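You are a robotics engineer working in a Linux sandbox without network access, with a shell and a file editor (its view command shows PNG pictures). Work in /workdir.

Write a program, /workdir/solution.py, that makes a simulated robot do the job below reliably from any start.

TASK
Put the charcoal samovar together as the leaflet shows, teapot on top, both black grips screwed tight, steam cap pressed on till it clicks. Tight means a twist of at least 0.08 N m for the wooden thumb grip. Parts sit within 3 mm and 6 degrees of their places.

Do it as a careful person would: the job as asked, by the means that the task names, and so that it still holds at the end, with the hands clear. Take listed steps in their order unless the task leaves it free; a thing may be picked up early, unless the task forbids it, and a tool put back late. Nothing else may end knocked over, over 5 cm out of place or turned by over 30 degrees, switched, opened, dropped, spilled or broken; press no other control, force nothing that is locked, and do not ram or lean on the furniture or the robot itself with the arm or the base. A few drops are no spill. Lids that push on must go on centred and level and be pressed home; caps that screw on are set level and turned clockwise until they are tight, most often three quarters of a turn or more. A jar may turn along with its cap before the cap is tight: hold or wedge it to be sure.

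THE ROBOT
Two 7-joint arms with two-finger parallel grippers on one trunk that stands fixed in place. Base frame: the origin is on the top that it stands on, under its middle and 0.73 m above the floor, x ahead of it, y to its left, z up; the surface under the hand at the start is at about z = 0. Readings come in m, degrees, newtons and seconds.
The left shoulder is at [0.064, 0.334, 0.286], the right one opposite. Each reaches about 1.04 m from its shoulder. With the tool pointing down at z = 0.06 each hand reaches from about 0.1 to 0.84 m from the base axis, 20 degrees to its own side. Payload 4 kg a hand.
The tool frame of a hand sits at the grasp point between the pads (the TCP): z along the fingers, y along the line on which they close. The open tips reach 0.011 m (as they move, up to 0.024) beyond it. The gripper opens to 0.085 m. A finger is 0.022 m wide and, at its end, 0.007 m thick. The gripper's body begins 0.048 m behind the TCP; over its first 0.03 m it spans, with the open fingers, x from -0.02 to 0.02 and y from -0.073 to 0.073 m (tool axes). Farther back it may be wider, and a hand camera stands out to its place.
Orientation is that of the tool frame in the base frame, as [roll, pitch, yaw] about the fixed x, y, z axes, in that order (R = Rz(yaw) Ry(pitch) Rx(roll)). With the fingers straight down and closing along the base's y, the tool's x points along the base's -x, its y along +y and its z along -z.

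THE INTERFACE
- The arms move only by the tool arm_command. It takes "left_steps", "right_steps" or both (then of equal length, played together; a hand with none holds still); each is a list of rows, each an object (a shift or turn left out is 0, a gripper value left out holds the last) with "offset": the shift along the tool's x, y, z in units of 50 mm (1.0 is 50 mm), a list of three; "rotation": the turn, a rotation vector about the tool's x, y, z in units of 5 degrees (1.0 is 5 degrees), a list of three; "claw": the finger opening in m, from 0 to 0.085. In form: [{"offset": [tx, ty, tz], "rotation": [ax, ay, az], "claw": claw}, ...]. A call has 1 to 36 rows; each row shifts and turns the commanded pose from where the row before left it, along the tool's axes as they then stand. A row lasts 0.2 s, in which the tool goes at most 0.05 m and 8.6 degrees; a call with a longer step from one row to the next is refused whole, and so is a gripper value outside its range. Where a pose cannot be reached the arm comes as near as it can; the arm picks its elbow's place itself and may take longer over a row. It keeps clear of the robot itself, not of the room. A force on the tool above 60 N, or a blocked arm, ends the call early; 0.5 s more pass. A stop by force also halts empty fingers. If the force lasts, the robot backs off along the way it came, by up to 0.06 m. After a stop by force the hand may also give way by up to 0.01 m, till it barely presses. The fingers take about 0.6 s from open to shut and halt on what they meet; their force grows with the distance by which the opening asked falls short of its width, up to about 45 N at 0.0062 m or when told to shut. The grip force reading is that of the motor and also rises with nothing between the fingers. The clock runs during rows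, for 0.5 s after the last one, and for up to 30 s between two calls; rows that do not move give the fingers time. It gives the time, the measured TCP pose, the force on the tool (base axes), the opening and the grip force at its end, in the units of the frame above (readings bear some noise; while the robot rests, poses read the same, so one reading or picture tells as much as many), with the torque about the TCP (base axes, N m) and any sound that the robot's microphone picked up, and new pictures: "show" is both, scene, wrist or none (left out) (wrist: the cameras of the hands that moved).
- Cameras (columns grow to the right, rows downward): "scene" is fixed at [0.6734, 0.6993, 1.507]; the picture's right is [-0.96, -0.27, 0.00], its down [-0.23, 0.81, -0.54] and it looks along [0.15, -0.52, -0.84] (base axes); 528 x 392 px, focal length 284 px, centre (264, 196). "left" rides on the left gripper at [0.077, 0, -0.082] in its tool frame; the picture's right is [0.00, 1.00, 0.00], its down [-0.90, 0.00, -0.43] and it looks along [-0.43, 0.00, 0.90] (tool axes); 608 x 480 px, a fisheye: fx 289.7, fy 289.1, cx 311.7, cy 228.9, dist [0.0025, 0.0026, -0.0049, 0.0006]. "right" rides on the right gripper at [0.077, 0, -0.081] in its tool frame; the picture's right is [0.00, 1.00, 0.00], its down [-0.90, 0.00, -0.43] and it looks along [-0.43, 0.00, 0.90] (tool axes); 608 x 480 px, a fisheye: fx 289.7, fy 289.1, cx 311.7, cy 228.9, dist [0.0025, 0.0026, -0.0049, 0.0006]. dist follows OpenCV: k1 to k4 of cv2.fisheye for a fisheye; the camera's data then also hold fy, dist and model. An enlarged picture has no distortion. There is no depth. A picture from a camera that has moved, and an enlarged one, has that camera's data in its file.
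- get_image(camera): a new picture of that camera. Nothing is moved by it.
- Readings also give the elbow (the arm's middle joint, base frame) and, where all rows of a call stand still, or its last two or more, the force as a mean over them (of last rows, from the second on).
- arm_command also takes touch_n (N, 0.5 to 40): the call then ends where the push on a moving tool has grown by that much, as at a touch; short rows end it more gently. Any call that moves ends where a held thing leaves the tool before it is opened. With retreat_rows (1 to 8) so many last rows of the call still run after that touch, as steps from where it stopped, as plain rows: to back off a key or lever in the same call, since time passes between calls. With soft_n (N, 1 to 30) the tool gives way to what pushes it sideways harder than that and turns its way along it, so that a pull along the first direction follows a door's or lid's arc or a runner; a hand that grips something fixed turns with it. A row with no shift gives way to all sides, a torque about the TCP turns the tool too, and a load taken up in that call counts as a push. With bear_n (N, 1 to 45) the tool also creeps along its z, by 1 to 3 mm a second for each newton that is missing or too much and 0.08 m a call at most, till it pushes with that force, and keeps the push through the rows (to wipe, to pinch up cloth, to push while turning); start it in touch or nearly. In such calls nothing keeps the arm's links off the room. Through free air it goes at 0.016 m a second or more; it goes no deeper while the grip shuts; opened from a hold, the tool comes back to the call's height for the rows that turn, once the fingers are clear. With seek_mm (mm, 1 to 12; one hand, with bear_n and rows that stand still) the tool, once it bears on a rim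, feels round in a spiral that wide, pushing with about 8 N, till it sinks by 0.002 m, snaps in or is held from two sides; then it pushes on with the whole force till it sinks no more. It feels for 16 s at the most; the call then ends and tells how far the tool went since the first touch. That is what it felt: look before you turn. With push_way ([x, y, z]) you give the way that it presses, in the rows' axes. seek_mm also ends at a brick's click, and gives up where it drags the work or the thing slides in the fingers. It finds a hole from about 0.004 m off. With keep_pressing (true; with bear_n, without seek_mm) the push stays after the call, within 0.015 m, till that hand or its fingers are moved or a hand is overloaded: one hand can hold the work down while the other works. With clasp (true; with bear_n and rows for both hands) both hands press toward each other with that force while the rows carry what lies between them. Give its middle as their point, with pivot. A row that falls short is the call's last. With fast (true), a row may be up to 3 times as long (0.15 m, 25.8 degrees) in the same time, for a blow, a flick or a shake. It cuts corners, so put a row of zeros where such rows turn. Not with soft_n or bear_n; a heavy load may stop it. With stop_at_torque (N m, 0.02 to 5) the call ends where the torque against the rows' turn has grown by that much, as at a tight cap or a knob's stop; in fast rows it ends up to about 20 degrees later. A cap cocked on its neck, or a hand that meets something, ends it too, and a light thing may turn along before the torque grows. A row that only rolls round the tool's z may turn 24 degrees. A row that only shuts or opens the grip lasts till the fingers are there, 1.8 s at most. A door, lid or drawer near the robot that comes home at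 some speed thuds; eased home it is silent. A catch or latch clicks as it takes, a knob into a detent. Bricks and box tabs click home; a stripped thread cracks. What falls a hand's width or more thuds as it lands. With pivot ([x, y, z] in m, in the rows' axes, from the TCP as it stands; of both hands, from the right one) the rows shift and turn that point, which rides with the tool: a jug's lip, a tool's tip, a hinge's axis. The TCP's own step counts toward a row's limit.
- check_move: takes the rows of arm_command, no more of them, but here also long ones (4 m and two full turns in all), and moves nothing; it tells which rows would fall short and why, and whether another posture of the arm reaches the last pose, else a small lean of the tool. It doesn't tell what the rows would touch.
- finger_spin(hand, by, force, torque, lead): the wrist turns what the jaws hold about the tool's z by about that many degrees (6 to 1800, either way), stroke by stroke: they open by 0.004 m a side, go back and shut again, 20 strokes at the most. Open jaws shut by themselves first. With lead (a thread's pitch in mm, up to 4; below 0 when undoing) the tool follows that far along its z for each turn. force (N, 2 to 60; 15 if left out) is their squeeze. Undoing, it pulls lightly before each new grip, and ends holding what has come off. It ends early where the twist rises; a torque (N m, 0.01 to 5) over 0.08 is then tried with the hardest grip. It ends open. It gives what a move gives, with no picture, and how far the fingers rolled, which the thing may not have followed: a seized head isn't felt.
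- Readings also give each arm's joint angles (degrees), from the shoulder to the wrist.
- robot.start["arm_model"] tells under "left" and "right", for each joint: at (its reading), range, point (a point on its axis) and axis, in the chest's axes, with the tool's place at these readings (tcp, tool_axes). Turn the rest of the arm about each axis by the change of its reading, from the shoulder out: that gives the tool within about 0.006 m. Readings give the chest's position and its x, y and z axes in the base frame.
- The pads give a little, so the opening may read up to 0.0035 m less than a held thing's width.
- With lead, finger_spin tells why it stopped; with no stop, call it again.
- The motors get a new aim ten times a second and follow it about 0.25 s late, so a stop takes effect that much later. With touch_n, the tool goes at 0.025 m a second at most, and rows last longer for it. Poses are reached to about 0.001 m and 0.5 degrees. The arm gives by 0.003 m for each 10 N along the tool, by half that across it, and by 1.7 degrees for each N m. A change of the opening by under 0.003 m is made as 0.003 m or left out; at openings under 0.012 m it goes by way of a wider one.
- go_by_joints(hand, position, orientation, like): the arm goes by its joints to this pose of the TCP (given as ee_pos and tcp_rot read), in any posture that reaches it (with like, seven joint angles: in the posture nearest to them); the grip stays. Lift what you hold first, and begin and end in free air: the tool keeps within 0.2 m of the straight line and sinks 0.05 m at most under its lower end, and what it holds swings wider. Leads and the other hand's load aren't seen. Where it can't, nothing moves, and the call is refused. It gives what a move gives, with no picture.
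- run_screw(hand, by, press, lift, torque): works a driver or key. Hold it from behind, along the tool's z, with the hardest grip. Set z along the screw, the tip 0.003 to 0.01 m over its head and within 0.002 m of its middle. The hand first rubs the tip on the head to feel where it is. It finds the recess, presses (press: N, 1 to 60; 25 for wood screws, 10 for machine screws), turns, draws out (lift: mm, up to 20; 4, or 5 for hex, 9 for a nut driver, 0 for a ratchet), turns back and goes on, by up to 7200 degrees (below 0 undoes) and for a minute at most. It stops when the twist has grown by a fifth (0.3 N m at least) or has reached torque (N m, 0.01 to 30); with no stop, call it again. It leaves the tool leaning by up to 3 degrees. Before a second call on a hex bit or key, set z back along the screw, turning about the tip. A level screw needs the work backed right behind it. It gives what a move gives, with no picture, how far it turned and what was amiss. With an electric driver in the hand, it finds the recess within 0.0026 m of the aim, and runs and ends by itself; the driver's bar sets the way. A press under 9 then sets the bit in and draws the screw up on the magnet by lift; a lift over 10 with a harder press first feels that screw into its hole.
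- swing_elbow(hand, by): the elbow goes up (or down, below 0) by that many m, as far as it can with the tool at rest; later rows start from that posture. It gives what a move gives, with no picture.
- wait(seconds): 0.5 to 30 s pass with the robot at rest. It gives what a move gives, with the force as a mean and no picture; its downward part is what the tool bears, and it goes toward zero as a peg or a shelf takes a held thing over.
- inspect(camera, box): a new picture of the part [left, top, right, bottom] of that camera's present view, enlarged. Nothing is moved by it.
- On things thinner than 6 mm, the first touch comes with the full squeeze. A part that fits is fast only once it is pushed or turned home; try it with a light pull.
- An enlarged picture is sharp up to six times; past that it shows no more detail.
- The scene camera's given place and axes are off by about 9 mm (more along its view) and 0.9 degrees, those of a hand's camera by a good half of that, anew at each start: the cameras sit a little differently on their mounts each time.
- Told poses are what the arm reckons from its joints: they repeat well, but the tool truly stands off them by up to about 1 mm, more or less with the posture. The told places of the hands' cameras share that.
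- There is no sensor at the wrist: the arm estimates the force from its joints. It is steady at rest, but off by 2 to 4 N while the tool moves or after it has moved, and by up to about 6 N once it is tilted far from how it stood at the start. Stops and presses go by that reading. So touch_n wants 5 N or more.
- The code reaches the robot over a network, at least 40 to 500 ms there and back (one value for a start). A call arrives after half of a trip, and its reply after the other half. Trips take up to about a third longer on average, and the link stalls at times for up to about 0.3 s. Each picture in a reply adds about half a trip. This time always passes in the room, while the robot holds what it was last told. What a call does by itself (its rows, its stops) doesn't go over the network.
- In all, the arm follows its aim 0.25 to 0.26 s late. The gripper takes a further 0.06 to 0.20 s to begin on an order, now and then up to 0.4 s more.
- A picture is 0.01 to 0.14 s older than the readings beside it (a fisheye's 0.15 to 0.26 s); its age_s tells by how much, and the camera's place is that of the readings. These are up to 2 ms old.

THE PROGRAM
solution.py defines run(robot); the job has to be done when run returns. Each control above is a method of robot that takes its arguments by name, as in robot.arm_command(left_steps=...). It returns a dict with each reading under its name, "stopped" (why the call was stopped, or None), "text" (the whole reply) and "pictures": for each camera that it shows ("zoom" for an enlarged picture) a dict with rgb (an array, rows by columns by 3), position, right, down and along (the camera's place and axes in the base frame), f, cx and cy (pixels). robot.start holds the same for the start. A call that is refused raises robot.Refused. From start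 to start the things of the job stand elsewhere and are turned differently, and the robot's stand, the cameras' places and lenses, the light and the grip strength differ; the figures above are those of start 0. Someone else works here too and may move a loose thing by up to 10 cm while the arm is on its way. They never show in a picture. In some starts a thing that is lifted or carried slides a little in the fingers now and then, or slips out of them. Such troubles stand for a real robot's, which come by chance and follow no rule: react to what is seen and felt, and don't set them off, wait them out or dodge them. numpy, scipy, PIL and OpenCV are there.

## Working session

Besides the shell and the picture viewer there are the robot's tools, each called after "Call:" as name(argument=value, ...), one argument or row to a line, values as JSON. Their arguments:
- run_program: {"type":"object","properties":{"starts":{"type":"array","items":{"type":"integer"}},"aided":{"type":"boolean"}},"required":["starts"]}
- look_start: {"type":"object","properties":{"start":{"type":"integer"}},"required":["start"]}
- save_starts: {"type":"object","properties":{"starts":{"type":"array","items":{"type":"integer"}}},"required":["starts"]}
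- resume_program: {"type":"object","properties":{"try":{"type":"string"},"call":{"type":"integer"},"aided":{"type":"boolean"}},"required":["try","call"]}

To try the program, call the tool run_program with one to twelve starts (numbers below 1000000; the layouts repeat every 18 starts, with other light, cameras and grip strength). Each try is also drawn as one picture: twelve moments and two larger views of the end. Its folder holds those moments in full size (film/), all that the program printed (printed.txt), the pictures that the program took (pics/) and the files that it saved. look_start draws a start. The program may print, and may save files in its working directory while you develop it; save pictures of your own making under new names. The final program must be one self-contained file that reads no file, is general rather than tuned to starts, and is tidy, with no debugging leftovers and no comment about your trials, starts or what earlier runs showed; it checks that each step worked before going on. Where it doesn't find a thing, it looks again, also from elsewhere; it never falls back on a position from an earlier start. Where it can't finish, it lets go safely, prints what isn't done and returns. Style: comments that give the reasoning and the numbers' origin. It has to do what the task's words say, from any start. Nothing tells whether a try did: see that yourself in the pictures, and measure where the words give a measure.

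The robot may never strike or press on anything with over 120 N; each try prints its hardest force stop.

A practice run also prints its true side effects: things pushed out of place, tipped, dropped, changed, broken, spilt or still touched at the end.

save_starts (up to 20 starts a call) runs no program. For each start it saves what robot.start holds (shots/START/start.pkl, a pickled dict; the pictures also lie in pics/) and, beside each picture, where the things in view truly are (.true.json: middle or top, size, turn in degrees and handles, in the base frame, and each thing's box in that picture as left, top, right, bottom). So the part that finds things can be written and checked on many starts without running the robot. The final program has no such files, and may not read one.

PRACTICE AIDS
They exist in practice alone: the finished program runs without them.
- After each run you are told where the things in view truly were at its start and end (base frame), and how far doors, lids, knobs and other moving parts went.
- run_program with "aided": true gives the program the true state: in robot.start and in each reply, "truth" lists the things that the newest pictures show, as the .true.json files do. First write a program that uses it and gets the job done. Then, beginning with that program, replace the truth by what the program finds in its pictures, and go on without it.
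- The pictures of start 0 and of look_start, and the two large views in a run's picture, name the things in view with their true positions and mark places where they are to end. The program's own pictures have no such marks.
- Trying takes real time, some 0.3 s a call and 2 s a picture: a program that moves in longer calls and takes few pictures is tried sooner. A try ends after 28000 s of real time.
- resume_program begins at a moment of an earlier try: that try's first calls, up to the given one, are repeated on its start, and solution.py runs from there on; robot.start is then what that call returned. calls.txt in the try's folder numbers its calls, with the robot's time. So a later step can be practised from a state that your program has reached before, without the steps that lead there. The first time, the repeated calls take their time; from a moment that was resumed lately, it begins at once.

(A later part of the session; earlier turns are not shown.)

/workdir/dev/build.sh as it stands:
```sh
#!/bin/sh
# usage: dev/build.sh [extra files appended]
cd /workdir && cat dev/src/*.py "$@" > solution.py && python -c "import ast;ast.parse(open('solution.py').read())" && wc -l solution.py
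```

```bash
cd /workdir && cat dev/src/90_job.py dev/hooks.py dev/truthscene.py dev/resume.sh
```

```text
# ---------------------------------------------------------------- the job

STROKE = 150 * DEG  # half a turn less 30 degrees always fits into the wrist's range one way round or the other
GRIP_WIDTH = 23 * MM


class Job(Handler):
    def misfit(self, part, pose):
        """How far a pose is off the part's seat: sideways and upward (m), and its tilt or wrong turn (radians)."""
        seat = nearest(part.seats(), pose)
        error = inverse(seat) @ pose
        angle = angle_between(error[:3, 2], Z) if part.round else np.linalg.norm(rotation_vector(error))
        return apart(pose[:3, 3], seat[:3, 3]), error[2, 3], angle

    def verify(self, arm, part):
        """Measures a part that has been let go on its seat, from two sides. It counts as mounted if it sits well."""
        part.pose = raised(part.pose, -part.drop)
        radius = part.shape.radius + 15 * MM
        views = [arm.look(part.middle, radius)]
        self.vantage(part.middle, 0.15 + radius, radius, [arm], views)
        views.append(arm.look(part.middle, radius))
        if part.large:
            part.pose = self.spun(part, views, part.pose, 30)
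        match = self.refit(part, views, part.pose, spread(3, 3, 3, 0 if part.round else 3), 8 * MM)
        if match.share < 0.4:
            part.forget()
            raise Trouble("it is not seen on its seat")
        part.pose = match.pose
        aside, up, angle = self.misfit(part, match.pose)
        # The task allows 3 mm and 6 degrees; these limits leave room for the error of the measurement.
        if aside > 2 * MM or not -2 * MM < up < part.proud + 2 * MM or angle > (9 if part.proud else 4) * DEG:
            raise Trouble(f"it sits {aside / MM:.1f} mm aside, {up / MM:.1f} mm high and {angle / DEG:.0f} degrees askew")
        part.pose, part.mounted = upright(match.pose, part.due()[2, 3]), True

    def bring(self, part):
        """Takes a part to its seat, or to a place on the board from where it can be taken better."""
        if part.pose is None:
            self.find([part], part.last_seen)
        if part.pose is None:
            raise Trouble("it is not found")
        arm, target = (plan := self.take(part)).arm, plan.target
        if target.is_seat:
            self.check_seat(arm)
            target = self.seat_target(part)
        arm.clicked = False
        self.put(arm, target)
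        if target.is_seat and part is self.cap:
            # Pushed this far it stands firm. It would slide between the pads at 15 N, before it clicks.
            arm.command([{}] * 5, bear_n=11)
            self.cap_clicked = arm.clicked
        self.let_go(arm)
        if target.is_seat:
            self.verify(arm, part)

    def stand_over(self, point, yaws, sweep=0.0):
        """Brings an upright hand over point, in that one of its yaws(arm) from which it can best roll by sweep."""
        choices = [(arm.strain(tool_pose(point, yaw - np.linspace(0, sweep, 12))).mean()
                    + 2 * apart(arm.pose[:3, 3], point), arm, tool_pose(point, yaw))
                   for arm in self.arms for yaw in yaws(arm)]
        for cost, arm, tool in sorted(choices, key=lambda choice: choice[0]):
            if np.isfinite(cost) and self.reach(arm, raised(tool, 45 * MM), [tool]):
                return arm, tool
        raise Trouble("neither hand can stand upright over it")

    def straddle(self, grip, sweep):
        """Lowers open fingers round a thumb grip, to close along the cover's rim and on the grip's due place.

        Each pinch then also turns the cover back to the body's heading.
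        """
        axis, due = self.body.pose[:3, 3], grip.due()[:3, 3]
        radial = heading(due - axis)
        point = due + (apart(grip.pose[:3, 3], axis) - apart(due, axis)) * level(radial)
        point += (11 * MM + tip_reach(GRIP_WIDTH)) * Z  # the tips reach down to where the grip's head begins
        arm, tool = self.stand_over(point, lambda arm: (radial, radial + np.pi), sweep)
        arm.fingers(GRIP_WIDTH + 14 * MM + 2 * apart(grip.pose[:3, 3], due))
        if arm.sink(tool, 30 * MM, 0, 5 * MM, TOUCH + 3):
            raise Trouble("the fingers met something on the way down")
        return arm, tool

    def screw(self, grip):
        """Turns a thumb grip clockwise until it has twice withstood 0.13 N m, which is well over the 0.08 asked for."""
        arm, tool = self.straddle(grip, STROKE)
        # The thread takes three turns. The first two and a half are run in quickly, with a light pinch.
        while self.strokes[grip] < 6:
            arm.fingers(GRIP_WIDTH - 3 * MM)
            if arm.opening < GRIP_WIDTH - 2.5 * MM:
                grip.forget()
                raise Trouble("it is no longer on its stud")
            arm.roll(STROKE)
            self.strokes[grip] += 1
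            arm.fingers(GRIP_WIDTH + 8 * MM)
            arm.roll(-STROKE)
            arm.slide(tool)
        stops = 0
        for _ in range(24):
            # Short calls from the same pose keep the hand from wandering off with the cover once the grip is tight.
            tight = arm.note(self.robot.finger_spin(hand=arm.side, by=60, force=20, torque=0.13, lead=0.7))
            stops = stops + 1 if tight else 0
            arm.slide(tool)
            if stops == 2:
                arm.fingers(0)
                self.let_go(arm)
                return
        raise Trouble("it does not get tight")

    def press(self, cap):
        """Presses the steam cap with the shut finger tips, 5 N harder each time, until it clicks."""
        point = carry(cap.pose, (cap.shape.high[2] + tip_reach(0)) * Z)
        # The arm yields away from its shoulder as it presses, so the tips' long side is laid that way.
        arm, tool = self.stand_over(point, lambda arm: [heading(point - arm.shoulder)])
        arm.fingers(0)
        arm.clicked = False
        if not arm.sink(tool, 30 * MM, -4 * MM, 1.5 * MM, TOUCH):
            cap.forget()
            raise Trouble("it is no longer on the vent")
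        for force in range(10, 50, 5):
            if not arm.clicked:
                arm.command([{}] * 5, bear_n=force)
        self.cap_clicked = arm.clicked
        arm.slide(raised(tool, 45 * MM))
        arm.fingers(OPEN)
        if not self.cap_clicked:
            cap.mounted = False
            raise Trouble("it does not click")

    def true_up_cover(self):
        """Screwing and pressing may turn the cover on the body; a pinch on a thumb grip turns it back."""
        for _ in range(4):
            arm = self.vantage(self.cover.middle, 0.26, 0.11)
            seen, view = self.check_body(arm)
            if not (seen and self.check_standing(self.cover, [view], 5 * MM)):
                raise Trouble("the ring cover is not seen")
            # At 55 mm from the axis, 1.2 degrees put the grips and the cap 1.2 mm off their places.
            if self.misfit(self.cover, self.cover.pose)[2] < 1.2 * DEG:
                return
            arm = self.straddle(self.grips[0], 0)[0]
            arm.fingers(0)
            self.let_go(arm)

    def advance(self, part):
        """Does the next thing that the part needs."""
        if not part.mounted:
            self.bring(part)
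            self.strokes[part] = 0
            return
        if part in self.grips:
            self.screw(part)
        if part is self.cap:
            if not self.cap_clicked:
                self.press(part)
            self.true_up_cover()
        part.done = True

    def assemble(self):
        self.strokes, self.cap_clicked = {}, False
        self.get_bearings()
        self.find([*self.parts, self.peg])
        for part in self.parts:
            for _ in range(12):
                if part.done:
                    break
                try:
                    for arm in self.arms:
                        self.free_hand(arm)
                    self.advance(part)
                except (Trouble, self.robot.Refused) as trouble:
                    print(f"{part.name}: {trouble}")
            if not part.done:
                return


def run(robot):
    job = Job(robot)
    try:
        job.assemble()
    except (Trouble, robot.Refused) as trouble:
        print(trouble)
    for arm in job.arms:
        try:
            job.free_hand(arm)
            job.go_home(arm)
        except (Trouble, robot.Refused) as trouble:
            print(trouble)
    missing = [part.name for part in job.parts if not part.done]
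    print("Not done: " + ", ".join(missing) if missing else "The samovar is put together.")


# ======== development hooks
import pickle, time, traceback
np.set_printoptions(precision=2, suppress=True, linewidth=200)
_LOG=open('log.txt','w'); _print=print
def print(*a): _print(*a,file=_LOG,flush=True)
_N=[0]; _T0=time.process_time()
def draw(view,shape,pose,im=None,sp=6):
    im=view.rgb.copy() if im is None else im
    p,px,ac,l,o=view.outline(shape,inverse(view.camera)@pose,sp)
    if len(p):
        s,off=view.crossings(px,ac,3); g=(s*np.exp(-.5*off**2)).max(1)
        for q,k in zip(px,g): cv2.circle(im,(int(q[0]*8),int(q[1]*8)),8,(0,255,0) if k>.4 else (255,0,255),-1,cv2.LINE_AA,3)
    return im
def keep(name,view,shape=None,pose=None,**extra):
    _N[0]+=1; n='%03d_%s'%(_N[0],name.replace(' ','_'))
    im=view.rgb if shape is None else draw(view,shape,pose)
    cv2.imwrite(n+'.jpg',im[...,::-1],[cv2.IMWRITE_JPEG_QUALITY,88])
    pickle.dump(dict(png=cv2.imencode('.png',view.rgb)[1],free=cv2.imencode('.png',view.free)[1],told=view.told,camera=view.camera,f=view.f,centre=view.centre,pose=pose,**extra),open(n+'.pkl','wb'))
    return n
def delta(a,b,shape=None):
    d=inverse(a)@b
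    if shape is not None: m=shift(shape.middle[2]*Z); d=inverse(m)@d@m
    return '%s %s'%(np.round(d[:3,3]*1e3,1),np.round(rotation_vector(d)/DEG,1))
def T_(J): return 't%.0f'%_START[1].last['time']
def tr(J,thing,pose):
    T=_START[1].last.get('truth')
    c=[t for t in T or () if t['name']==thing.name or 'grip' in t['name'] and 'grip' in thing.name or t['name']=='charcoal samovar' and thing.name=='samovar body']
    if not c: return ''
    m=carry(pose,thing.members[0].shape.middle); t=min(c,key=lambda t:np.linalg.norm(m-t['centre']))
    if thing.name=='samovar body': return ' TRUE %s %.0f'%(np.round((pose-truth_pose(t,thing))[:2,3]*1e3,1),wrap(heading(pose[:3,0])-t['yaw']*DEG)/DEG)
    return ' TRUE %s tilt %.0f/%d'%(np.round((m-t['centre'])*1e3),angle_between(pose[:3,2],Z)/DEG,t['tilt'])+('' if thing.round else ' dyaw %.0f'%(wrap(heading(pose[:3,0])-t['yaw']*DEG)/DEG))
def ctx(J): return dict(things=[(t.name,t.pose) for t in (*J.things(),J.board) if t.pose is not None],held=[(a.load.name,a.pose@a.held) for a in J.arms if a.load],truth=_START[1].last.get('truth'))
def wrapm(cls,name):
    old=getattr(cls,name)
    def deco(f):
        setattr(cls,name,lambda *a,**k:f(old,*a,**k))
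    return deco
@wrapm(Eyes,'refit')
def _(old,self,thing,views,pose,allowed,reach=0.0,pivot=None):
    m=old(self,thing,views,pose,allowed,reach,pivot)
    ns=[keep(('held_' if pivot is not None else '')+thing.name,v,thing.shape,m.pose,prior=pose,pivot=pivot,allowed=allowed,share=m.share,**ctx(self)) for v in views]
    d=delta(pose,m.pose,thing.shape) if pivot is None else delta(pivot,m.pose@inverse(pose)@pivot)
    print('  %s sh %.2f len %.0f d %s%s'%(ns[0],m.share,m.length,d,tr(self,thing,m.pose)))
    return m
@wrapm(Eyes,'check_load')
def _(old,self,arm):
    h=arm.held; old(self,arm)
    if not alike(h,arm.held,2*MM,3*DEG): print('  LOAD MOVED',delta(h,arm.held),tr(self,arm.load,arm.pose@arm.held))
@wrapm(Arm,'look')
def _(old,self,point,radius):
    v=old(self,point,radius); _START[2]=v; return v
@wrapm(Arm,'glance')
def _(old,self):
    v=old(self); keep('glance_'+self.side,v,dist=v.dist,scale=v.scale); return v
@wrapm(Finder,'recognise')
def _(old,self,thing,view,point):
    m=old(self,thing,view,point); view.__dict__.setdefault('rec',[]).append((m.merit,thing,m)); return m
@wrapm(Finder,'identify')
def _(old,self,arm,point):
    c=ctx(self); r=old(self,arm,point); v=_START[2]; rec=sorted(v.rec,key=lambda r:-r[0]); _,th,m=rec[0]
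    n=keep('spot',v,th.shape,m.pose,point=point,**c)
    print('  %s %s %s %s%s'%(T_(self),n,'FOUND' if r else 'none %s'%point,' | '.join('%s %.2f %.0f'%(t.name[-10:],m.share,k) for k,t,m in rec[:2] if k>0),tr(self,th,m.pose) if r else ''))
    return r
@wrapm(Finder,'examine')
def _(old,self,arm,part):
    p=part.pose; c=ctx(self)
    try: old(self,arm,part)
    finally:
        v=_START[2]; m=v.rec[0][2]; n=keep('examine_'+part.name,v,part.shape,p if part.pose is None else part.pose,prior=p,**c)
        print('  %s anew %.2f %.0f'%(n,m.share,m.merit),'GONE' if part.pose is None else 'd '+delta(p,part.pose,part.shape)+tr(self,part,part.pose))
@wrapm(Arm,'note')
def _(old,self,reply):
    extra=[k+': '+str(v) for k,v in reply.items() if k in('heard','fingers rolled')]
    r=reply['stopped']
    if (r and 'changed by' not in r) or extra: print('    t',reply['time'],self.side,'STOP',(r or '')[:90],extra,'F',reply[self.side+'_ft_force'],'op',reply[self.side+'_opening'])
    return old(self,reply)
@wrapm(Arm,'sink')
def _(old,self,tool,high,low,pace,force):
    r=old(self,tool,high,low,pace,force); print('  sink',r,np.round((self.pose-tool)[:3,3]*1e3,1),'F',self.reply[self.side+'_ft_force'],'op %.1f'%(self.opening*1e3)); return r
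@wrapm(Planner,'plan')
def _(old,self,part):
    p=old(self,part); T=part.pose@p.grasp
    print('%s cpu %.0f PLAN %s %s cost %.2f w %.0f lean %.0f tip %s %s'%(T_(self),time.process_time()-_T0,part.name,p.arm.side,p.cost,p.width*1e3,lean_of(T)/DEG,np.round(carry(p.grasp,[0,0,tip_reach(p.width)])*1e3),'seat' if p.target.is_seat else 'REST'))
    return p
@wrapm(Scene,'reach')
def _(old,self,arm,goal,onward=()):
    r=old(self,arm,goal,onward)
    if not r: print('  NO REACH',arm.side,goal[:3,3],np.round(arm.posture(goal),2))
    return r
@wrapm(Arm,'unwind')
def _(old,self): print('  unwind',self.side); old(self)
@wrapm(Job,'misfit')
def _(old,self,part,pose):
    r=old(self,part,pose); print('  MISFIT %s aside %.1f up %.1f ang %.1f'%(part.name,r[0]*1e3,r[1]*1e3,r[2]/DEG)); return r
@wrapm(Job,'advance')
def _(old,self,part):
    save_state(self,part.name); print(T_(self),'call',_CALLS[0],'ADVANCE',part.name); old(self,part)
@wrapm(Job,'get_bearings')
def _(old,self):
    if not restore(self): old(self); save_state(self,'bearings'); print(T_(self),'bearings, fix',[delta(np.eye(4),a.fix) for a in self.arms])
def save_state(J,tag):
    st=dict(fix=[a.fix for a in J.arms],things={t.name:{k:getattr(t,k,None) for k in('pose','mounted','done','last_seen')} for t in (J.body,*J.parts,J.board,J.peg,J.leaflet)},calls=_CALLS[0],start={k:v for k,v in _START[0].items() if k!='pictures'},lens={a.side:{**a.lens,'rgb':a.lens['rgb'].shape} for a in J.arms})
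    pickle.dump(st,open('state_%03d_%s.pkl'%(_CALLS[0],tag.replace(' ','_')),'wb'))
_CALLS=[0]; _START=[None]*3
class Counted:
    def __init__(s,robot):
        s.r=robot; s.start=robot.start; s.Refused=robot.Refused
        if 'STATE' in globals():
            s.start={**STATE['start'],**robot.start,'pictures':{k:{**v,'rgb':np.zeros(v['rgb'],np.uint8)} for k,v in STATE['lens'].items()}}; _CALLS[0]=STATE['calls']
        _START[0]=s.last=s.start; _START[1]=s
    def __getattr__(s,n):
        f=getattr(s.r,n)
        def g(**k):
            _CALLS[0]+=1; r=f(**k)
            if 'time' in r: s.last=r
            return r
        return g
def restore(J):
    if 'STATE' not in globals(): return False
    for a,f in zip(J.arms,STATE['fix']): a.fix=f
    for t in (J.body,*J.parts,J.board,J.peg,J.leaflet): t.__dict__.update(STATE['things'][t.name])
    for g in J.grips: J.strokes[g]=0
    return True
_run=run
def run(robot):
    try: _run(Counted(robot))
    except Exception: print(traceback.format_exc()); raise
    finally: print('END',T_(0),'cpu %.0f'%(time.process_time()-_T0)); _print(open('log.txt').read().splitlines()[-2:])
NAMES={'tap key':'tap key','ring cover':'ring cover','steam cap':'steam cap','chimney damper':'chimney damper','teapot crown':'teapot crown','brewing teapot':'brewing teapot','leaf infuser':'leaf infuser','teapot cover':'teapot cover'}
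def truth_pose(t,thing):
    yaw=t['yaw']*DEG; c=np.array(t['centre'])
    if t['name']=='charcoal samovar': return standing(c*[1,1,0]-0.03*level(yaw-np.pi/2)+[0,0,.012],yaw)
    if t['name']=='samovar board': return standing(c*[1,1,0],yaw)
    if t['name']=='samovar leaflet': return standing(c*[1,1,0]+0.0965*level(yaw-np.pi/2),yaw)
    T=standing(c,yaw)@turn(X*t['tilt']*DEG)@shift(-thing.shape.middle)
    if t['tilt']==0: T[2,3]=round(T[2,3]/.012)*.012
    return T
def seed(scene,truth):
    grips=[p for p in scene.parts if 'grip' in p.name]
    for t in truth:
        n=t['name']
        if n=='wooden thumb grip': th=grips.pop(0)
        else: th={'charcoal samovar':scene.body,'samovar board':scene.board,'samovar leaflet':scene.leaflet,**{p.name:p for p in scene.parts}}.get(n)
        if th: th.pose=truth_pose(t,th)
#!/bin/sh
# usage: dev/resume.sh STATE.pkl extra files
S=$1; shift
python -c "import base64,sys;print('import pickle,base64\nSTATE=pickle.loads(base64.b64decode(%r))'%base64.b64encode(open('$S','rb').read()))" > /tmp/state.py
/workdir/dev/build.sh /tmp/state.py "$@"
```

```bash
cd /workdir && dev/build.sh dev/truthscene.py dev/hooks.py
```

```text
1921 solution.py
```

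Call:
run_program(
  starts=[7],
  aided=true,
)

```text
start 7: the program ran to its end; ended at 822 s after 555 calls; force stops 0; side effects: none; picture: runs/018_start7/film.png
truly, at the start (base frame, m): charcoal samovar middle [0.488, -0.152, 0.112], turned -141.0 degrees; tap key middle [0.658, -0.022, 0.042], turned -120.0 degrees; ring cover middle [0.636, -0.306, 0.025], turned 133.0 degrees; chimney damper middle [0.673, -0.468, 0.025], turned 66.0 degrees; teapot crown middle [0.235, 0.14, 0.035], turned -166.0 degrees; brewing teapot middle [0.315, -0.023, 0.045], turned 155.0 degrees; leaf infuser middle [0.44, 0.216, 0.031], turned -135.0 degrees; teapot cover middle [0.548, 0.053, 0.027], turned 76.0 degrees; wooden thumb grip middle [0.803, -0.21, 0.025], turned 106.0 degrees; wooden thumb grip middle [0.866, -0.277, 0.025], turned 174.0 degrees; steam cap middle [0.723, -0.101, 0.021], turned -95.0 degrees; samovar leaflet middle [0.447, -0.474, 0.133], turned 130.0 degrees; samovar board middle [0.515, -0.097, 0.018], turned 133.0 degrees
truly, at the end (base frame, m): charcoal samovar middle [0.488, -0.152, 0.112], turned -141.0 degrees; tap key middle [0.322, 0.27, 0.042], turned -120.0 degrees; ring cover middle [0.636, -0.306, 0.025], turned 133.0 degrees; chimney damper middle [0.673, -0.468, 0.025], turned 66.0 degrees; teapot crown middle [0.235, 0.14, 0.035], turned -166.0 degrees; brewing teapot middle [0.315, -0.023, 0.045], turned 155.0 degrees; leaf infuser middle [0.44, 0.216, 0.031], turned -135.0 degrees; teapot cover middle [0.548, 0.053, 0.027], turned 76.0 degrees; wooden thumb grip middle [0.803, -0.21, 0.025], turned 106.0 degrees; wooden thumb grip middle [0.866, -0.277, 0.025], turned 174.0 degrees; steam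 cap middle [0.723, -0.101, 0.021], turned -95.0 degrees; samovar leaflet middle [0.432, -0.476, 0.133], turned 132.0 degrees
['Not done: tap key, ring cover, left thumb grip, right thumb grip, steam cap, chimney damper, teapot crown, brewing teapot, leaf infuser, teapot cover', 'END t822 cpu 251']
```

```bash
cd /workdir && cut -c1-220 runs/018_start7/log.txt | head -120; wc -l runs/018_start7/log.txt
```

```text
  unwind left
  unwind right
  003_samovar_body sh 0.74 len 2385 d [-0.7  1.   2.6] [-0.4 -0.2 -0.3] TRUE [-0.8 -2.1] 0
  004_samovar_body sh 0.70 len 1337 d [-3.7  2.5  2.7] [ 0.1 -0.4 -0.3] TRUE [ 2.7 -2.3] 0
  005_samovar_body sh 0.77 len 1490 d [-4.2  1.5  3.2] [ 0.1 -0.3 -0.3] TRUE [ 2.5 -1. ] 0
  006_samovar_body sh 0.73 len 2406 d [-5.  -1.7  3.1] [ 0.1  0.2 -0.3] TRUE [1.9 2.5] 0
  008_samovar_body sh 0.82 len 2371 d [ 3.5 -1.2  3.8] [0.1 0.2 0. ] TRUE [-1.7 -1.1] 1
  009_samovar_body sh 0.82 len 2384 d [3.2 2.  3.5] [-0.1 -0.1  0.1] TRUE [-0.  -3.5] 1
  010_samovar_body sh 0.79 len 2499 d [2.  2.3 3.2] [-0.3 -0.1 -0. ] TRUE [ 0.9 -2.6] 0
  011_samovar_body sh 0.78 len 2543 d [-0.9  0.9  3.4] [ 0.1 -0.1  0.1] TRUE [ 2.7 -0.3] 1
t91 bearings, fix ['[ 1.8 -0.2  3.3] [-0.2 -0.  -0.4]', '[-2.6 -1.1  3.1] [ 0.1 -0.   0.3]']
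  t99 016_spot FOUND ring cover 0.88 1351 TRUE [-1. -1. -0.] tilt 0/0 dyaw 0
  t99 017_spot FOUND ney damper 0.76 683 | af infuser 0.36 40 TRUE [ 1. -0. -0.] tilt 0/0
  t99 018_spot none [ 0.67 -0.52  0.02] apot crown 0.38 54
  t120 020_spot FOUND apot crown 0.63 1117 | apot cover 0.41 123 TRUE [ 2. -1.  0.] tilt 0/0
  t120 021_spot none [ 0.28 -0.04  0.02] 
  t120 022_spot none [ 0.26 -0.02  0.02] 
  t120 023_spot FOUND af infuser 0.92 1392 | apot cover 0.48 330 TRUE [ 1.  1. -0.] tilt 0/0
  t140 025_spot FOUND apot cover 0.87 776 | steam cap 0.39 41 TRUE [ 1.  0. -0.] tilt 0/0
  t147 027_spot FOUND tap key 0.61 377 | steam cap 0.36 13 TRUE [ 1.  0. -0.] tilt 0/0 dyaw -179
  t147 028_spot FOUND peg 0.65 341 | thumb grip 0.60 187
  t147 029_spot FOUND steam cap 0.81 302 | thumb grip 0.41 55 TRUE [ 1.  1. -0.] tilt 0/0
  t147 030_spot FOUND thumb grip 0.76 397 | thumb grip 0.76 397 TRUE [ 2.  1. -0.] tilt 0/0
  t171 033_spot FOUND thumb grip 0.87 437 TRUE [ 0. -0. -0.] tilt 0/0
  t176 035_spot none [ 0.67 -0.49  0.02] 
  t181 037_spot none [ 0.46 -0.39  0.02] 
  t181 038_spot none [ 0.37 -0.3   0.02] 
  t181 039_spot none [ 0.49 -0.41  0.02] 
  t181 040_spot none [ 0.42 -0.28  0.02] 
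  t188 042_spot none [0.03 0.05 0.02] 
  t188 043_spot none [ 0.34 -0.3   0.02] 
  t188 044_spot none [0.01 0.07 0.02] 
  t192 046_spot none [ 0.31 -0.04  0.02] 
  t192 047_spot none [0.27 0.02 0.02] 
  t192 048_spot none [ 0.28 -0.01  0.02] 
  t192 049_spot none [ 0.33 -0.06  0.02] 
  t192 050_spot none [0.19 0.1  0.02] 
  t192 051_spot none [ 0.28 -0.03  0.02] 
  t192 052_spot none [ 0.4  -0.18  0.02] 
  t192 053_spot none [0.02 0.06 0.02] 
  t203 055_spot none [ 0.62 -0.45  0.02] 
  t203 056_spot none [ 0.67 -0.44  0.02] 
  t203 057_spot none [ 0.65 -0.46  0.02] 
  t213 059_spot none [0.27 0.38 0.02] 
  t213 060_spot none [0.32 0.34 0.02] 
  t213 061_spot none [0.49 0.19 0.02] 
  t213 062_spot none [0.31 0.31 0.02] 
  t213 063_spot none [0.3  0.28 0.02] 
  t213 064_spot none [0.27 0.42 0.02] 
  t213 065_spot none [0.29 0.23 0.02] 
  t221 067_spot none [0.56 0.08 0.02] 
  t221 068_spot none [0.52 0.16 0.02] 
  t221 069_spot none [0.45 0.19 0.02] 
  t226 071_spot none [ 0.73 -0.09  0.02] 
  t226 072_spot none [ 0.75 -0.14  0.02] 
  t226 073_spot none [ 0.79 -0.13  0.02] 
  t226 074_spot none [ 0.69 -0.07  0.02] 
  t226 075_spot none [0.58 0.07 0.02] 
  t239 077_spot none [ 0.97 -0.31  0.02] 
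  t239 078_spot none [ 1.   -0.31  0.02] 
  t239 079_spot none [ 0.91 -0.3   0.02] 
  t239 080_spot none [ 0.85 -0.24  0.02] 
  t239 081_spot none [ 0.88 -0.26  0.02] 
  t239 082_spot none [ 0.93 -0.32  0.02] 
  t239 083_spot none [ 0.83 -0.3   0.02] 
  t239 084_spot none [ 0.87 -0.32  0.02] 
  t239 085_spot none [ 0.82 -0.2   0.02] 
  t249 087_spot none [ 0.37 -0.32  0.02] 
  t249 088_spot none [ 0.45 -0.39  0.02] 
  t249 089_spot none [ 0.51 -0.47  0.02] 
  t249 090_spot none [ 0.5  -0.45  0.02] 
  t249 091_spot none [ 0.5  -0.43  0.02] 
  t249 092_spot none [ 0.42 -0.29  0.02] 
  t249 093_spot none [ 0.4  -0.36  0.02] 
  t249 094_spot none [ 0.41 -0.26  0.02] 
  t249 095_spot none [ 0.65 -0.48  0.02] 
  t249 096_spot none [ 0.46 -0.41  0.02] 
  t249 097_spot none [ 0.65 -0.51  0.02] 
  t249 098_spot none [ 0.63 -0.49  0.02] 
  unwind right
  t271 100_spot none [ 0.66 -0.49  0.02] 
  t271 101_spot none [ 0.61 -0.49  0.02] 
  t271 102_spot none [ 0.68 -0.53  0.02] 
  t271 103_spot none [ 0.6  -0.53  0.02] 
  t271 104_spot none [ 0.65 -0.51  0.02] 
  t271 105_spot none [ 0.62 -0.41  0.02] 
  t271 106_spot none [ 0.57 -0.49  0.02] 
  t271 107_spot none [ 0.58 -0.54  0.02] 
  t271 108_spot none [ 0.65 -0.55  0.02] 
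  t271 109_spot none [ 0.62 -0.55  0.02] 
  t271 110_spot none [ 0.64 -0.39  0.02] 
  t271 111_spot none [ 0.57 -0.43  0.02] 
  t289 113_spot none [0.15 0.12 0.02] 
  t289 114_spot none [0.1  0.13 0.02] 
  t295 116_spot none [ 0.25 -0.06  0.02] 
  t301 118_spot none [0.32 0.34 0.02] 
  t301 119_spot none [0.32 0.31 0.02] 
  t301 120_spot none [0.29 0.3  0.02] 
  t301 121_spot none [0.12 0.15 0.02] 
  t301 122_spot none [0.16 0.15 0.02] 
  t301 123_spot none [0.22 0.35 0.02] 
  t301 124_spot none [0.26 0.26 0.02] 
  t314 126_spot none [ 0.65 -0.51  0.02] 
  t314 127_spot none [ 0.62 -0.45  0.02] 
  t314 128_spot none [ 0.67 -0.51  0.02] 
  t314 129_spot none [ 0.9  -0.3   0.02] 
  t314 130_spot none [ 0.88 -0.26  0.02] 
  t314 131_spot none [ 0.82 -0.2   0.02] 
  t314 132_spot none [ 0.85 -0.25  0.02] 
  t314 133_spot none [ 0.58 -0.22  0.02] 
  t314 134_spot none [ 0.79 -0.13  0.02] 
  t314 135_spot none [ 0.65 -0.46  0.02] 
  t314 136_spot none [ 0.57 -0.4   0.02] 
  t314 137_spot none [ 0.91 -0.17  0.02] 
  t330 139_spot none [0.28 0.38 0.02] 
  t330 140_spot none [0.23 0.35 0.02] 
  t330 141_spot none [0.32 0.34 0.02] 
  t330 142_spot none [0.32 0.3  0.02] 
  t330 143_spot none [0.29 0.24 0.02] 
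  t330 144_spot none [0.31 0.28 0.02] 
293 runs/018_start7/log.txt
```

View /workdir/runs/018_start7/film.png

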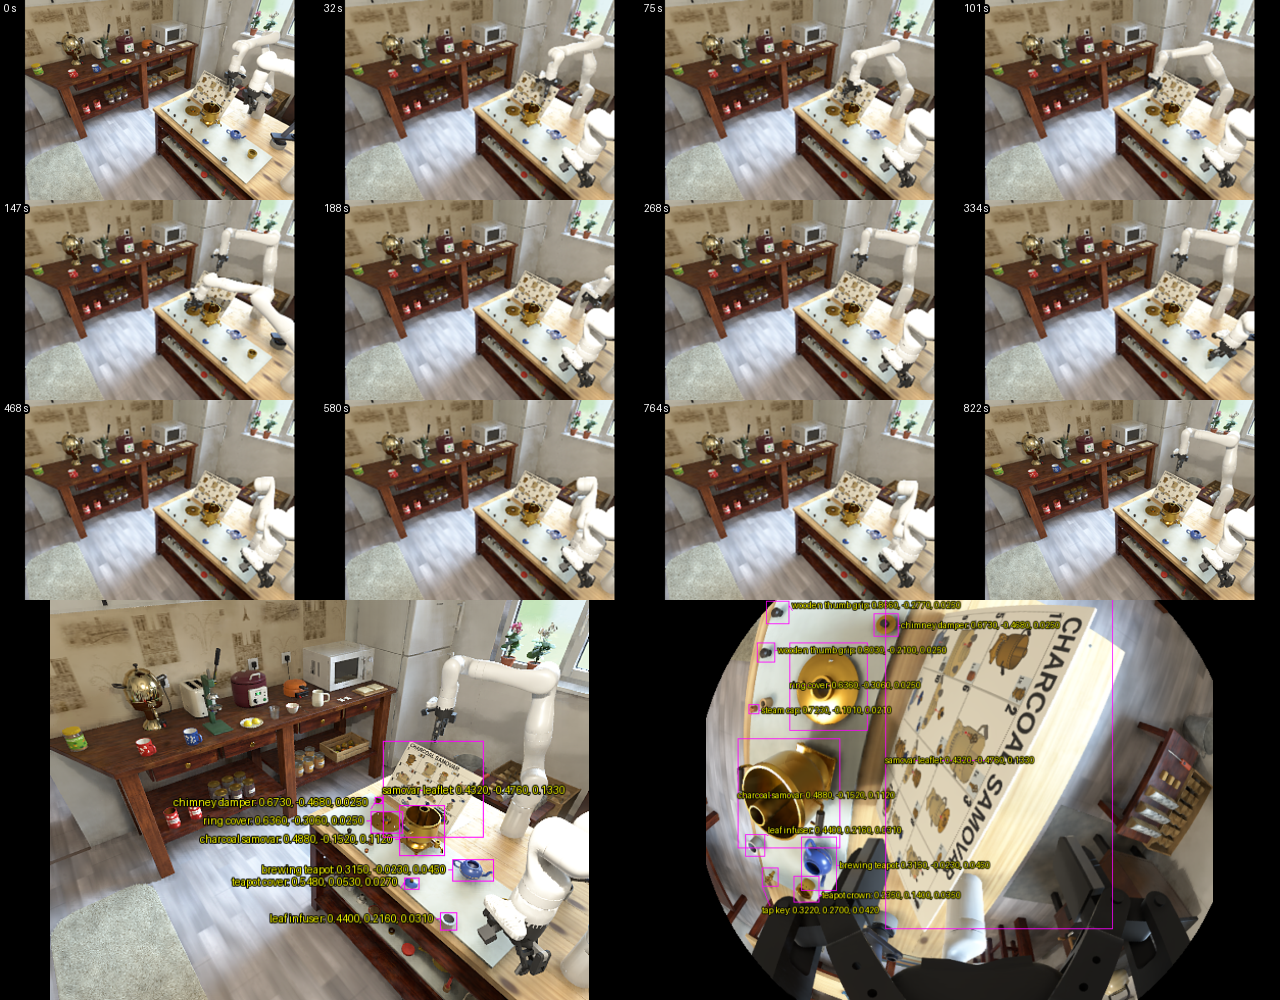

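```bash
cd /workdir && cut -c1-230 runs/018_start7/log.txt | tail -n +121 | grep -v "spot none" | head -130
```

```text
t431 call 367 ADVANCE tap key
t431 cpu 182 PLAN tap key right cost 1.13 w 4 lean 0 tip [-0.  0. 47.] REST
  240_examine_tap_key anew 0.65 495 d [-1.   0.2  0. ] [-0.   0.  -0.6] TRUE [ 0. -1. -0.] tilt 0/0 dyaw -180
  sink False [-0.1 -0.1 -0.2] F [0.3, 0.3, -0.6] op 18.0
  241_held_tap_key sh 0.79 len 556 d [0.5 0.  0.2] [ 0.2 -0.3 -0.3] TRUE [ 0. -0. -0.] tilt 0/0 dyaw 180
  242_held_tap_key sh 0.76 len 547 d [-0.   0.   0.1] [-0.  -0.  -0.1] TRUE [ 0. -1.  0.] tilt 0/1 dyaw -180
  sink False [ 1.1  1.  -0.2] F [-1.0, -2.2, 5.7] op 5.1
t480 call 384 ADVANCE tap key
t480 cpu 188 PLAN tap key right cost 0.84 w 4 lean 0 tip [-0.  0. 47.] REST
  243_examine_tap_key anew 0.66 515 d [-0.1 -0.2  0.2] [0.2 0.2 0.1] TRUE [-0.  0. -0.] tilt 0/0 dyaw -180
  sink False [-0.1  0.2  0.2] F [0.5, 0.3, -0.8] op 18.4
  244_held_tap_key sh 0.76 len 530 d [0.3 0.1 0.4] [ 0.3 -0.3 -0.3] TRUE [-0. -1.  0.] tilt 1/0 dyaw 180
  245_held_tap_key sh 0.77 len 546 d [ 0.1  0.  -0.2] [ 0.  -0.  -0.1] TRUE [-0. -0.  1.] tilt 0/0 dyaw -180
  sink True [ 0.4  0.8 -0.2] F [-0.6, 0.5, 1.4] op 5.1
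t510 call 399 ADVANCE tap key
t510 cpu 194 PLAN tap key right cost 0.84 w 4 lean 0 tip [-0.  0. 47.] REST
  246_examine_tap_key anew 0.66 522 d [-0.4 -0.2  0.2] [0.4 0.2 0.1] TRUE [ 0. -0. -0.] tilt 0/0 dyaw -180
  sink False [-0.  -0.1 -0.2] F [-0.2, -0.3, 0.6] op 18.0
  247_held_tap_key sh 0.76 len 536 d [0.2 0.2 0.5] [ 0.  -0.3 -0.2] TRUE [-0. -0.  0.] tilt 0/0 dyaw 180
  248_held_tap_key sh 0.77 len 536 d [ 0.1  0.  -0.1] [ 0.  -0.  -0.1] TRUE [ 0. -0. -0.] tilt 0/1 dyaw -180
  sink False [ 0.1  1.5 -0.1] F [-1.8, -2.0, 6.0] op 5.1
t541 call 414 ADVANCE tap key
t541 cpu 200 PLAN tap key right cost 0.84 w 4 lean 0 tip [-0.  0. 47.] REST
  249_examine_tap_key anew 0.65 518 d [-0.5 -0.2  0.1] [ 0.3 -0.2  0.1] TRUE [-1.  0. -0.] tilt 0/0 dyaw -180
  sink False [ 0.6 -0.   0.2] F [0.3, -0.1, 0.6] op 18.4
  250_held_tap_key sh 0.75 len 524 d [0.7 0.6 0.4] [ 0.4 -0.3  0. ] TRUE [-1. -0. -1.] tilt 1/1 dyaw -180
  251_held_tap_key sh 0.77 len 544 d [ 0.1  0.  -0.2] [-0.  -0.1 -0.2] TRUE [-0. -0.  0.] tilt 0/0 dyaw -180
  sink True [ 0.6  0.5 -0.3] F [0.9, 0.6, 1.6] op 5.1
t571 call 429 ADVANCE tap key
t571 cpu 206 PLAN tap key right cost 0.84 w 4 lean 0 tip [-0.  0. 47.] REST
  252_examine_tap_key anew 0.65 512 d [-0.3 -0.3  0.3] [-0.   0.   0.1] TRUE [ 0. -1. -0.] tilt 0/0 dyaw -179
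  sink False [-0.5  0.3 -0.1] F [0.1, 0.3, -0.3] op 18.4
  253_held_tap_key sh 0.77 len 674 d [ 0.4 -0.2  0.2] [ 0.1 -0.1 -1.2] TRUE [ 1. -0. -0.] tilt 0/0 dyaw -179
  254_held_tap_key sh 0.79 len 669 d [ 0.1 -0.  -0.1] [ 0.  -0.  -0.1] TRUE [ 0. -0.  1.] tilt 1/0 dyaw -179
  sink True [-0.3  0.2 -0.1] F [0.6, -0.9, 0.9] op 5.1
t602 call 444 ADVANCE tap key
t602 cpu 212 PLAN tap key right cost 0.84 w 4 lean 0 tip [-0.  0. 47.] REST
  255_examine_tap_key anew 0.65 511 d [-0.2 -0.2  0.1] [ 0.2  0.  -0.6] TRUE [ 0.  0. -0.] tilt 0/0 dyaw -180
  sink False [ 0.3  0.2 -0.3] F [0.2, 0.2, -0.5] op 18.4
  256_held_tap_key sh 0.76 len 516 d [0.1 0.3 0.5] [ 0.2 -0.4 -0.1] TRUE [ 0. -1. -0.] tilt 0/0 dyaw 179
  257_held_tap_key sh 0.77 len 543 d [-0. -0.  0.] [-0.  0. -0.] TRUE [ 0. -1. -0.] tilt 0/1 dyaw 179
  sink True [ 0.   0.1 -0.5] F [1.0, 0.5, 1.7] op 5.1
t631 call 459 ADVANCE tap key
t631 cpu 218 PLAN tap key right cost 0.84 w 4 lean 0 tip [-0.  0. 47.] REST
  258_examine_tap_key anew 0.67 545 d [-0.1 -0.1  0.5] [ 0.2 -0.   0.2] TRUE [-0.  0. -0.] tilt 0/0 dyaw -180
  sink False [ 0.6  0.3 -0.2] F [1.0, 0.3, -0.5] op 18.0
  259_held_tap_key sh 0.75 len 509 d [0.6 0.4 0.3] [ 0.4 -0.3 -0.2] TRUE [-0. -0. -1.] tilt 1/1 dyaw 179
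  260_held_tap_key sh 0.75 len 518 d [ 0.1  0.  -0.1] [ 0.   0.  -0.1] TRUE [ 0. -0.  0.] tilt 0/0 dyaw -180
  sink True [ 0.6  0.4 -0.3] F [1.0, 0.2, 1.2] op 5.1
t661 call 474 ADVANCE tap key
t661 cpu 224 PLAN tap key right cost 0.84 w 4 lean 0 tip [-0.  0. 47.] REST
  261_examine_tap_key anew 0.64 495 d [-0.1 -0.3  0.3] [0.2 0.1 0.2] TRUE [ 0. -1. -0.] tilt 0/0 dyaw -179
  sink False [ 0.1  0.5 -0.4] F [0.9, 0.3, 0.1] op 18.4
  262_held_tap_key sh 0.80 len 525 d [ 0.2 -0.1  0.5] [ 0.2 -0.4 -0.1] TRUE [-0. -1.  0.] tilt 0/0 dyaw 180
  263_held_tap_key sh 0.80 len 542 d [ 0.   0.  -0.1] [-0.   0.  -0.1] TRUE [-1. -1. -0.] tilt 0/0 dyaw -180
  sink False [ 0.   1.  -0.3] F [0.2, -1.4, 5.6] op 5.1
t692 call 489 ADVANCE tap key
t692 cpu 230 PLAN tap key right cost 0.84 w 4 lean 0 tip [-0.  0. 47.] REST
  264_examine_tap_key anew 0.65 528 d [-0.2 -0.2  0.3] [ 0.2 -0.1  0.1] TRUE [-0. -0. -0.] tilt 0/0 dyaw -180
  sink False [ 0.1 -0.3  0.1] F [0.5, 0.2, 0.7] op 18.7
  265_held_tap_key sh 0.74 len 523 d [0.3 0.9 0.4] [ 0.4 -0.4 -0. ] TRUE [ 0. -0. -0.] tilt 1/1 dyaw 180
  266_held_tap_key sh 0.75 len 531 d [ 0.1  0.1 -0.1] [ 0.   0.  -0.1] TRUE [ 0. -1.  0.] tilt 0/1 dyaw -180
  sink True [ 0.6  1.1 -0.1] F [-0.1, -0.6, 0.1] op 5.1
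t721 call 504 ADVANCE tap key
t721 cpu 236 PLAN tap key right cost 0.84 w 4 lean 0 tip [-0.  0. 47.] REST
  267_examine_tap_key anew 0.65 523 d [-0.5 -0.4  0.1] [-0.  -0.2  0.1] TRUE [-0. -0. -0.] tilt 0/0 dyaw -180
  sink False [0.1 0.5 0.1] F [0.8, 0.8, 0.1] op 18.0
  268_held_tap_key sh 0.76 len 532 d [ 0.8 -0.   0.3] [ 0.3 -0.3 -0.2] TRUE [-0. -0.  0.] tilt 0/0 dyaw 180
  269_held_tap_key sh 0.76 len 528 d [ 0.1  0.  -0.1] [ 0.  -0.  -0.1] TRUE [ 0.  0. -0.] tilt 0/0 dyaw 180
  sink False [ 0.2  1.3 -0. ] F [0.6, -1.4, 6.3] op 5.1
t751 call 519 ADVANCE tap key
t751 cpu 242 PLAN tap key right cost 0.84 w 4 lean 0 tip [-0.  0. 47.] REST
  270_examine_tap_key anew 0.66 532 d [-0.4 -0.2  0. ] [ 0.1 -0.1  0.2] TRUE [-0.  0. -0.] tilt 0/0 dyaw -180
  sink False [ 0.  -0.   0.1] F [0.1, 0.5, 0.9] op 18.0
  271_held_tap_key sh 0.76 len 549 d [0.7 0.2 0.3] [-0.  -0.2 -0.2] TRUE [ 0. -0.  0.] tilt 0/0 dyaw -180
  272_held_tap_key sh 0.76 len 571 d [ 0.1 -0.  -0. ] [ 0. -0.  0.] TRUE [-0.  0. -0.] tilt 0/0 dyaw 180
  sink True [ 0.1  0.5 -0. ] F [0.6, -0.6, 0.0] op 4.8
t781 call 534 ADVANCE tap key
t781 cpu 248 PLAN tap key right cost 0.84 w 4 lean 0 tip [-0.  0. 47.] REST
  273_examine_tap_key anew 0.67 546 d [ 0.  -0.2  0. ] [-0.   0.4 -0. ] TRUE [-0. -0. -0.] tilt 0/0 dyaw 180
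  sink False [-0.2  0.2 -0.1] F [0.0, -0.3, 0.4] op 18.4
  274_held_tap_key sh 0.79 len 566 d [ 0.4 -0.1  0.3] [-0.1 -0.2 -0.4] TRUE [ 0. -0. -0.] tilt 0/0 dyaw -180
  275_held_tap_key sh 0.80 len 575 d [ 0. -0. -0.] [ 0.  0. -0.] TRUE [ 0. -0.  0.] tilt 0/1 dyaw -180
  sink False [-0.3  0.5 -0.3] F [0.0, -1.3, 5.6] op 5.1
Not done: tap key, ring cover, left thumb grip, right thumb grip, steam cap, chimney damper, teapot crown, brewing teapot, leaf infuser, teapot cover
END t822 cpu 251
```

```bash
cd /workdir/runs/018_start7 && cat /workdir/dev/sheet.py; ls | head -40; python /workdir/dev/sheet.py /workdir/viz/a.png 4 0.5 019_glance*.jpg 021_spot.jpg 022_spot.jpg 045_glance*.jpg 046_spot.jpg 048_spot.jpg 049_spot.jpg 051_spot.jpg
```

```text
from PIL import Image, ImageDraw
import sys
def sheet(files,out,cols=3,scale=1.0,labels=None):
    ims=[Image.open(f).convert('RGB') if isinstance(f,str) else Image.fromarray(f) for f in files]
    w=int(max(i.width for i in ims)*scale);h=int(max(i.height for i in ims)*scale)
    rows=(len(ims)+cols-1)//cols
    S=Image.new('RGB',(w*cols,h*rows))
    for k,i in enumerate(ims):
        i=i.resize((int(i.width*scale),int(i.height*scale)),Image.LANCZOS)
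        lab=labels[k] if labels else (files[k][-28:] if isinstance(files[k],str) else str(k))
        ImageDraw.Draw(i).text((3,3),lab,fill=(0,255,0))
        S.paste(i,((k%cols)*w,(k//cols)*h))
    S.save(out)
if __name__=='__main__':
    sheet(sys.argv[4:],sys.argv[1],int(sys.argv[2]),float(sys.argv[3]))
001_glance_left.jpg
001_glance_left.pkl
002_glance_right.jpg
002_glance_right.pkl
003_samovar_body.jpg
003_samovar_body.pkl
004_samovar_body.jpg
004_samovar_body.pkl
005_samovar_body.jpg
005_samovar_body.pkl
006_samovar_body.jpg
006_samovar_body.pkl
007_glance_left.jpg
007_glance_left.pkl
008_samovar_body.jpg
008_samovar_body.pkl
009_samovar_body.jpg
009_samovar_body.pkl
010_samovar_body.jpg
010_samovar_body.pkl
011_samovar_body.jpg
011_samovar_body.pkl
012_glance_right.jpg
012_glance_right.pkl
013_glance_right.jpg
013_glance_right.pkl
014_glance_right.jpg
014_glance_right.pkl
015_glance_right.jpg
015_glance_right.pkl
016_spot.jpg
016_spot.pkl
017_spot.jpg
017_spot.pkl
018_spot.jpg
018_spot.pkl
019_glance_left.jpg
019_glance_left.pkl
020_spot.jpg
020_spot.pkl
```

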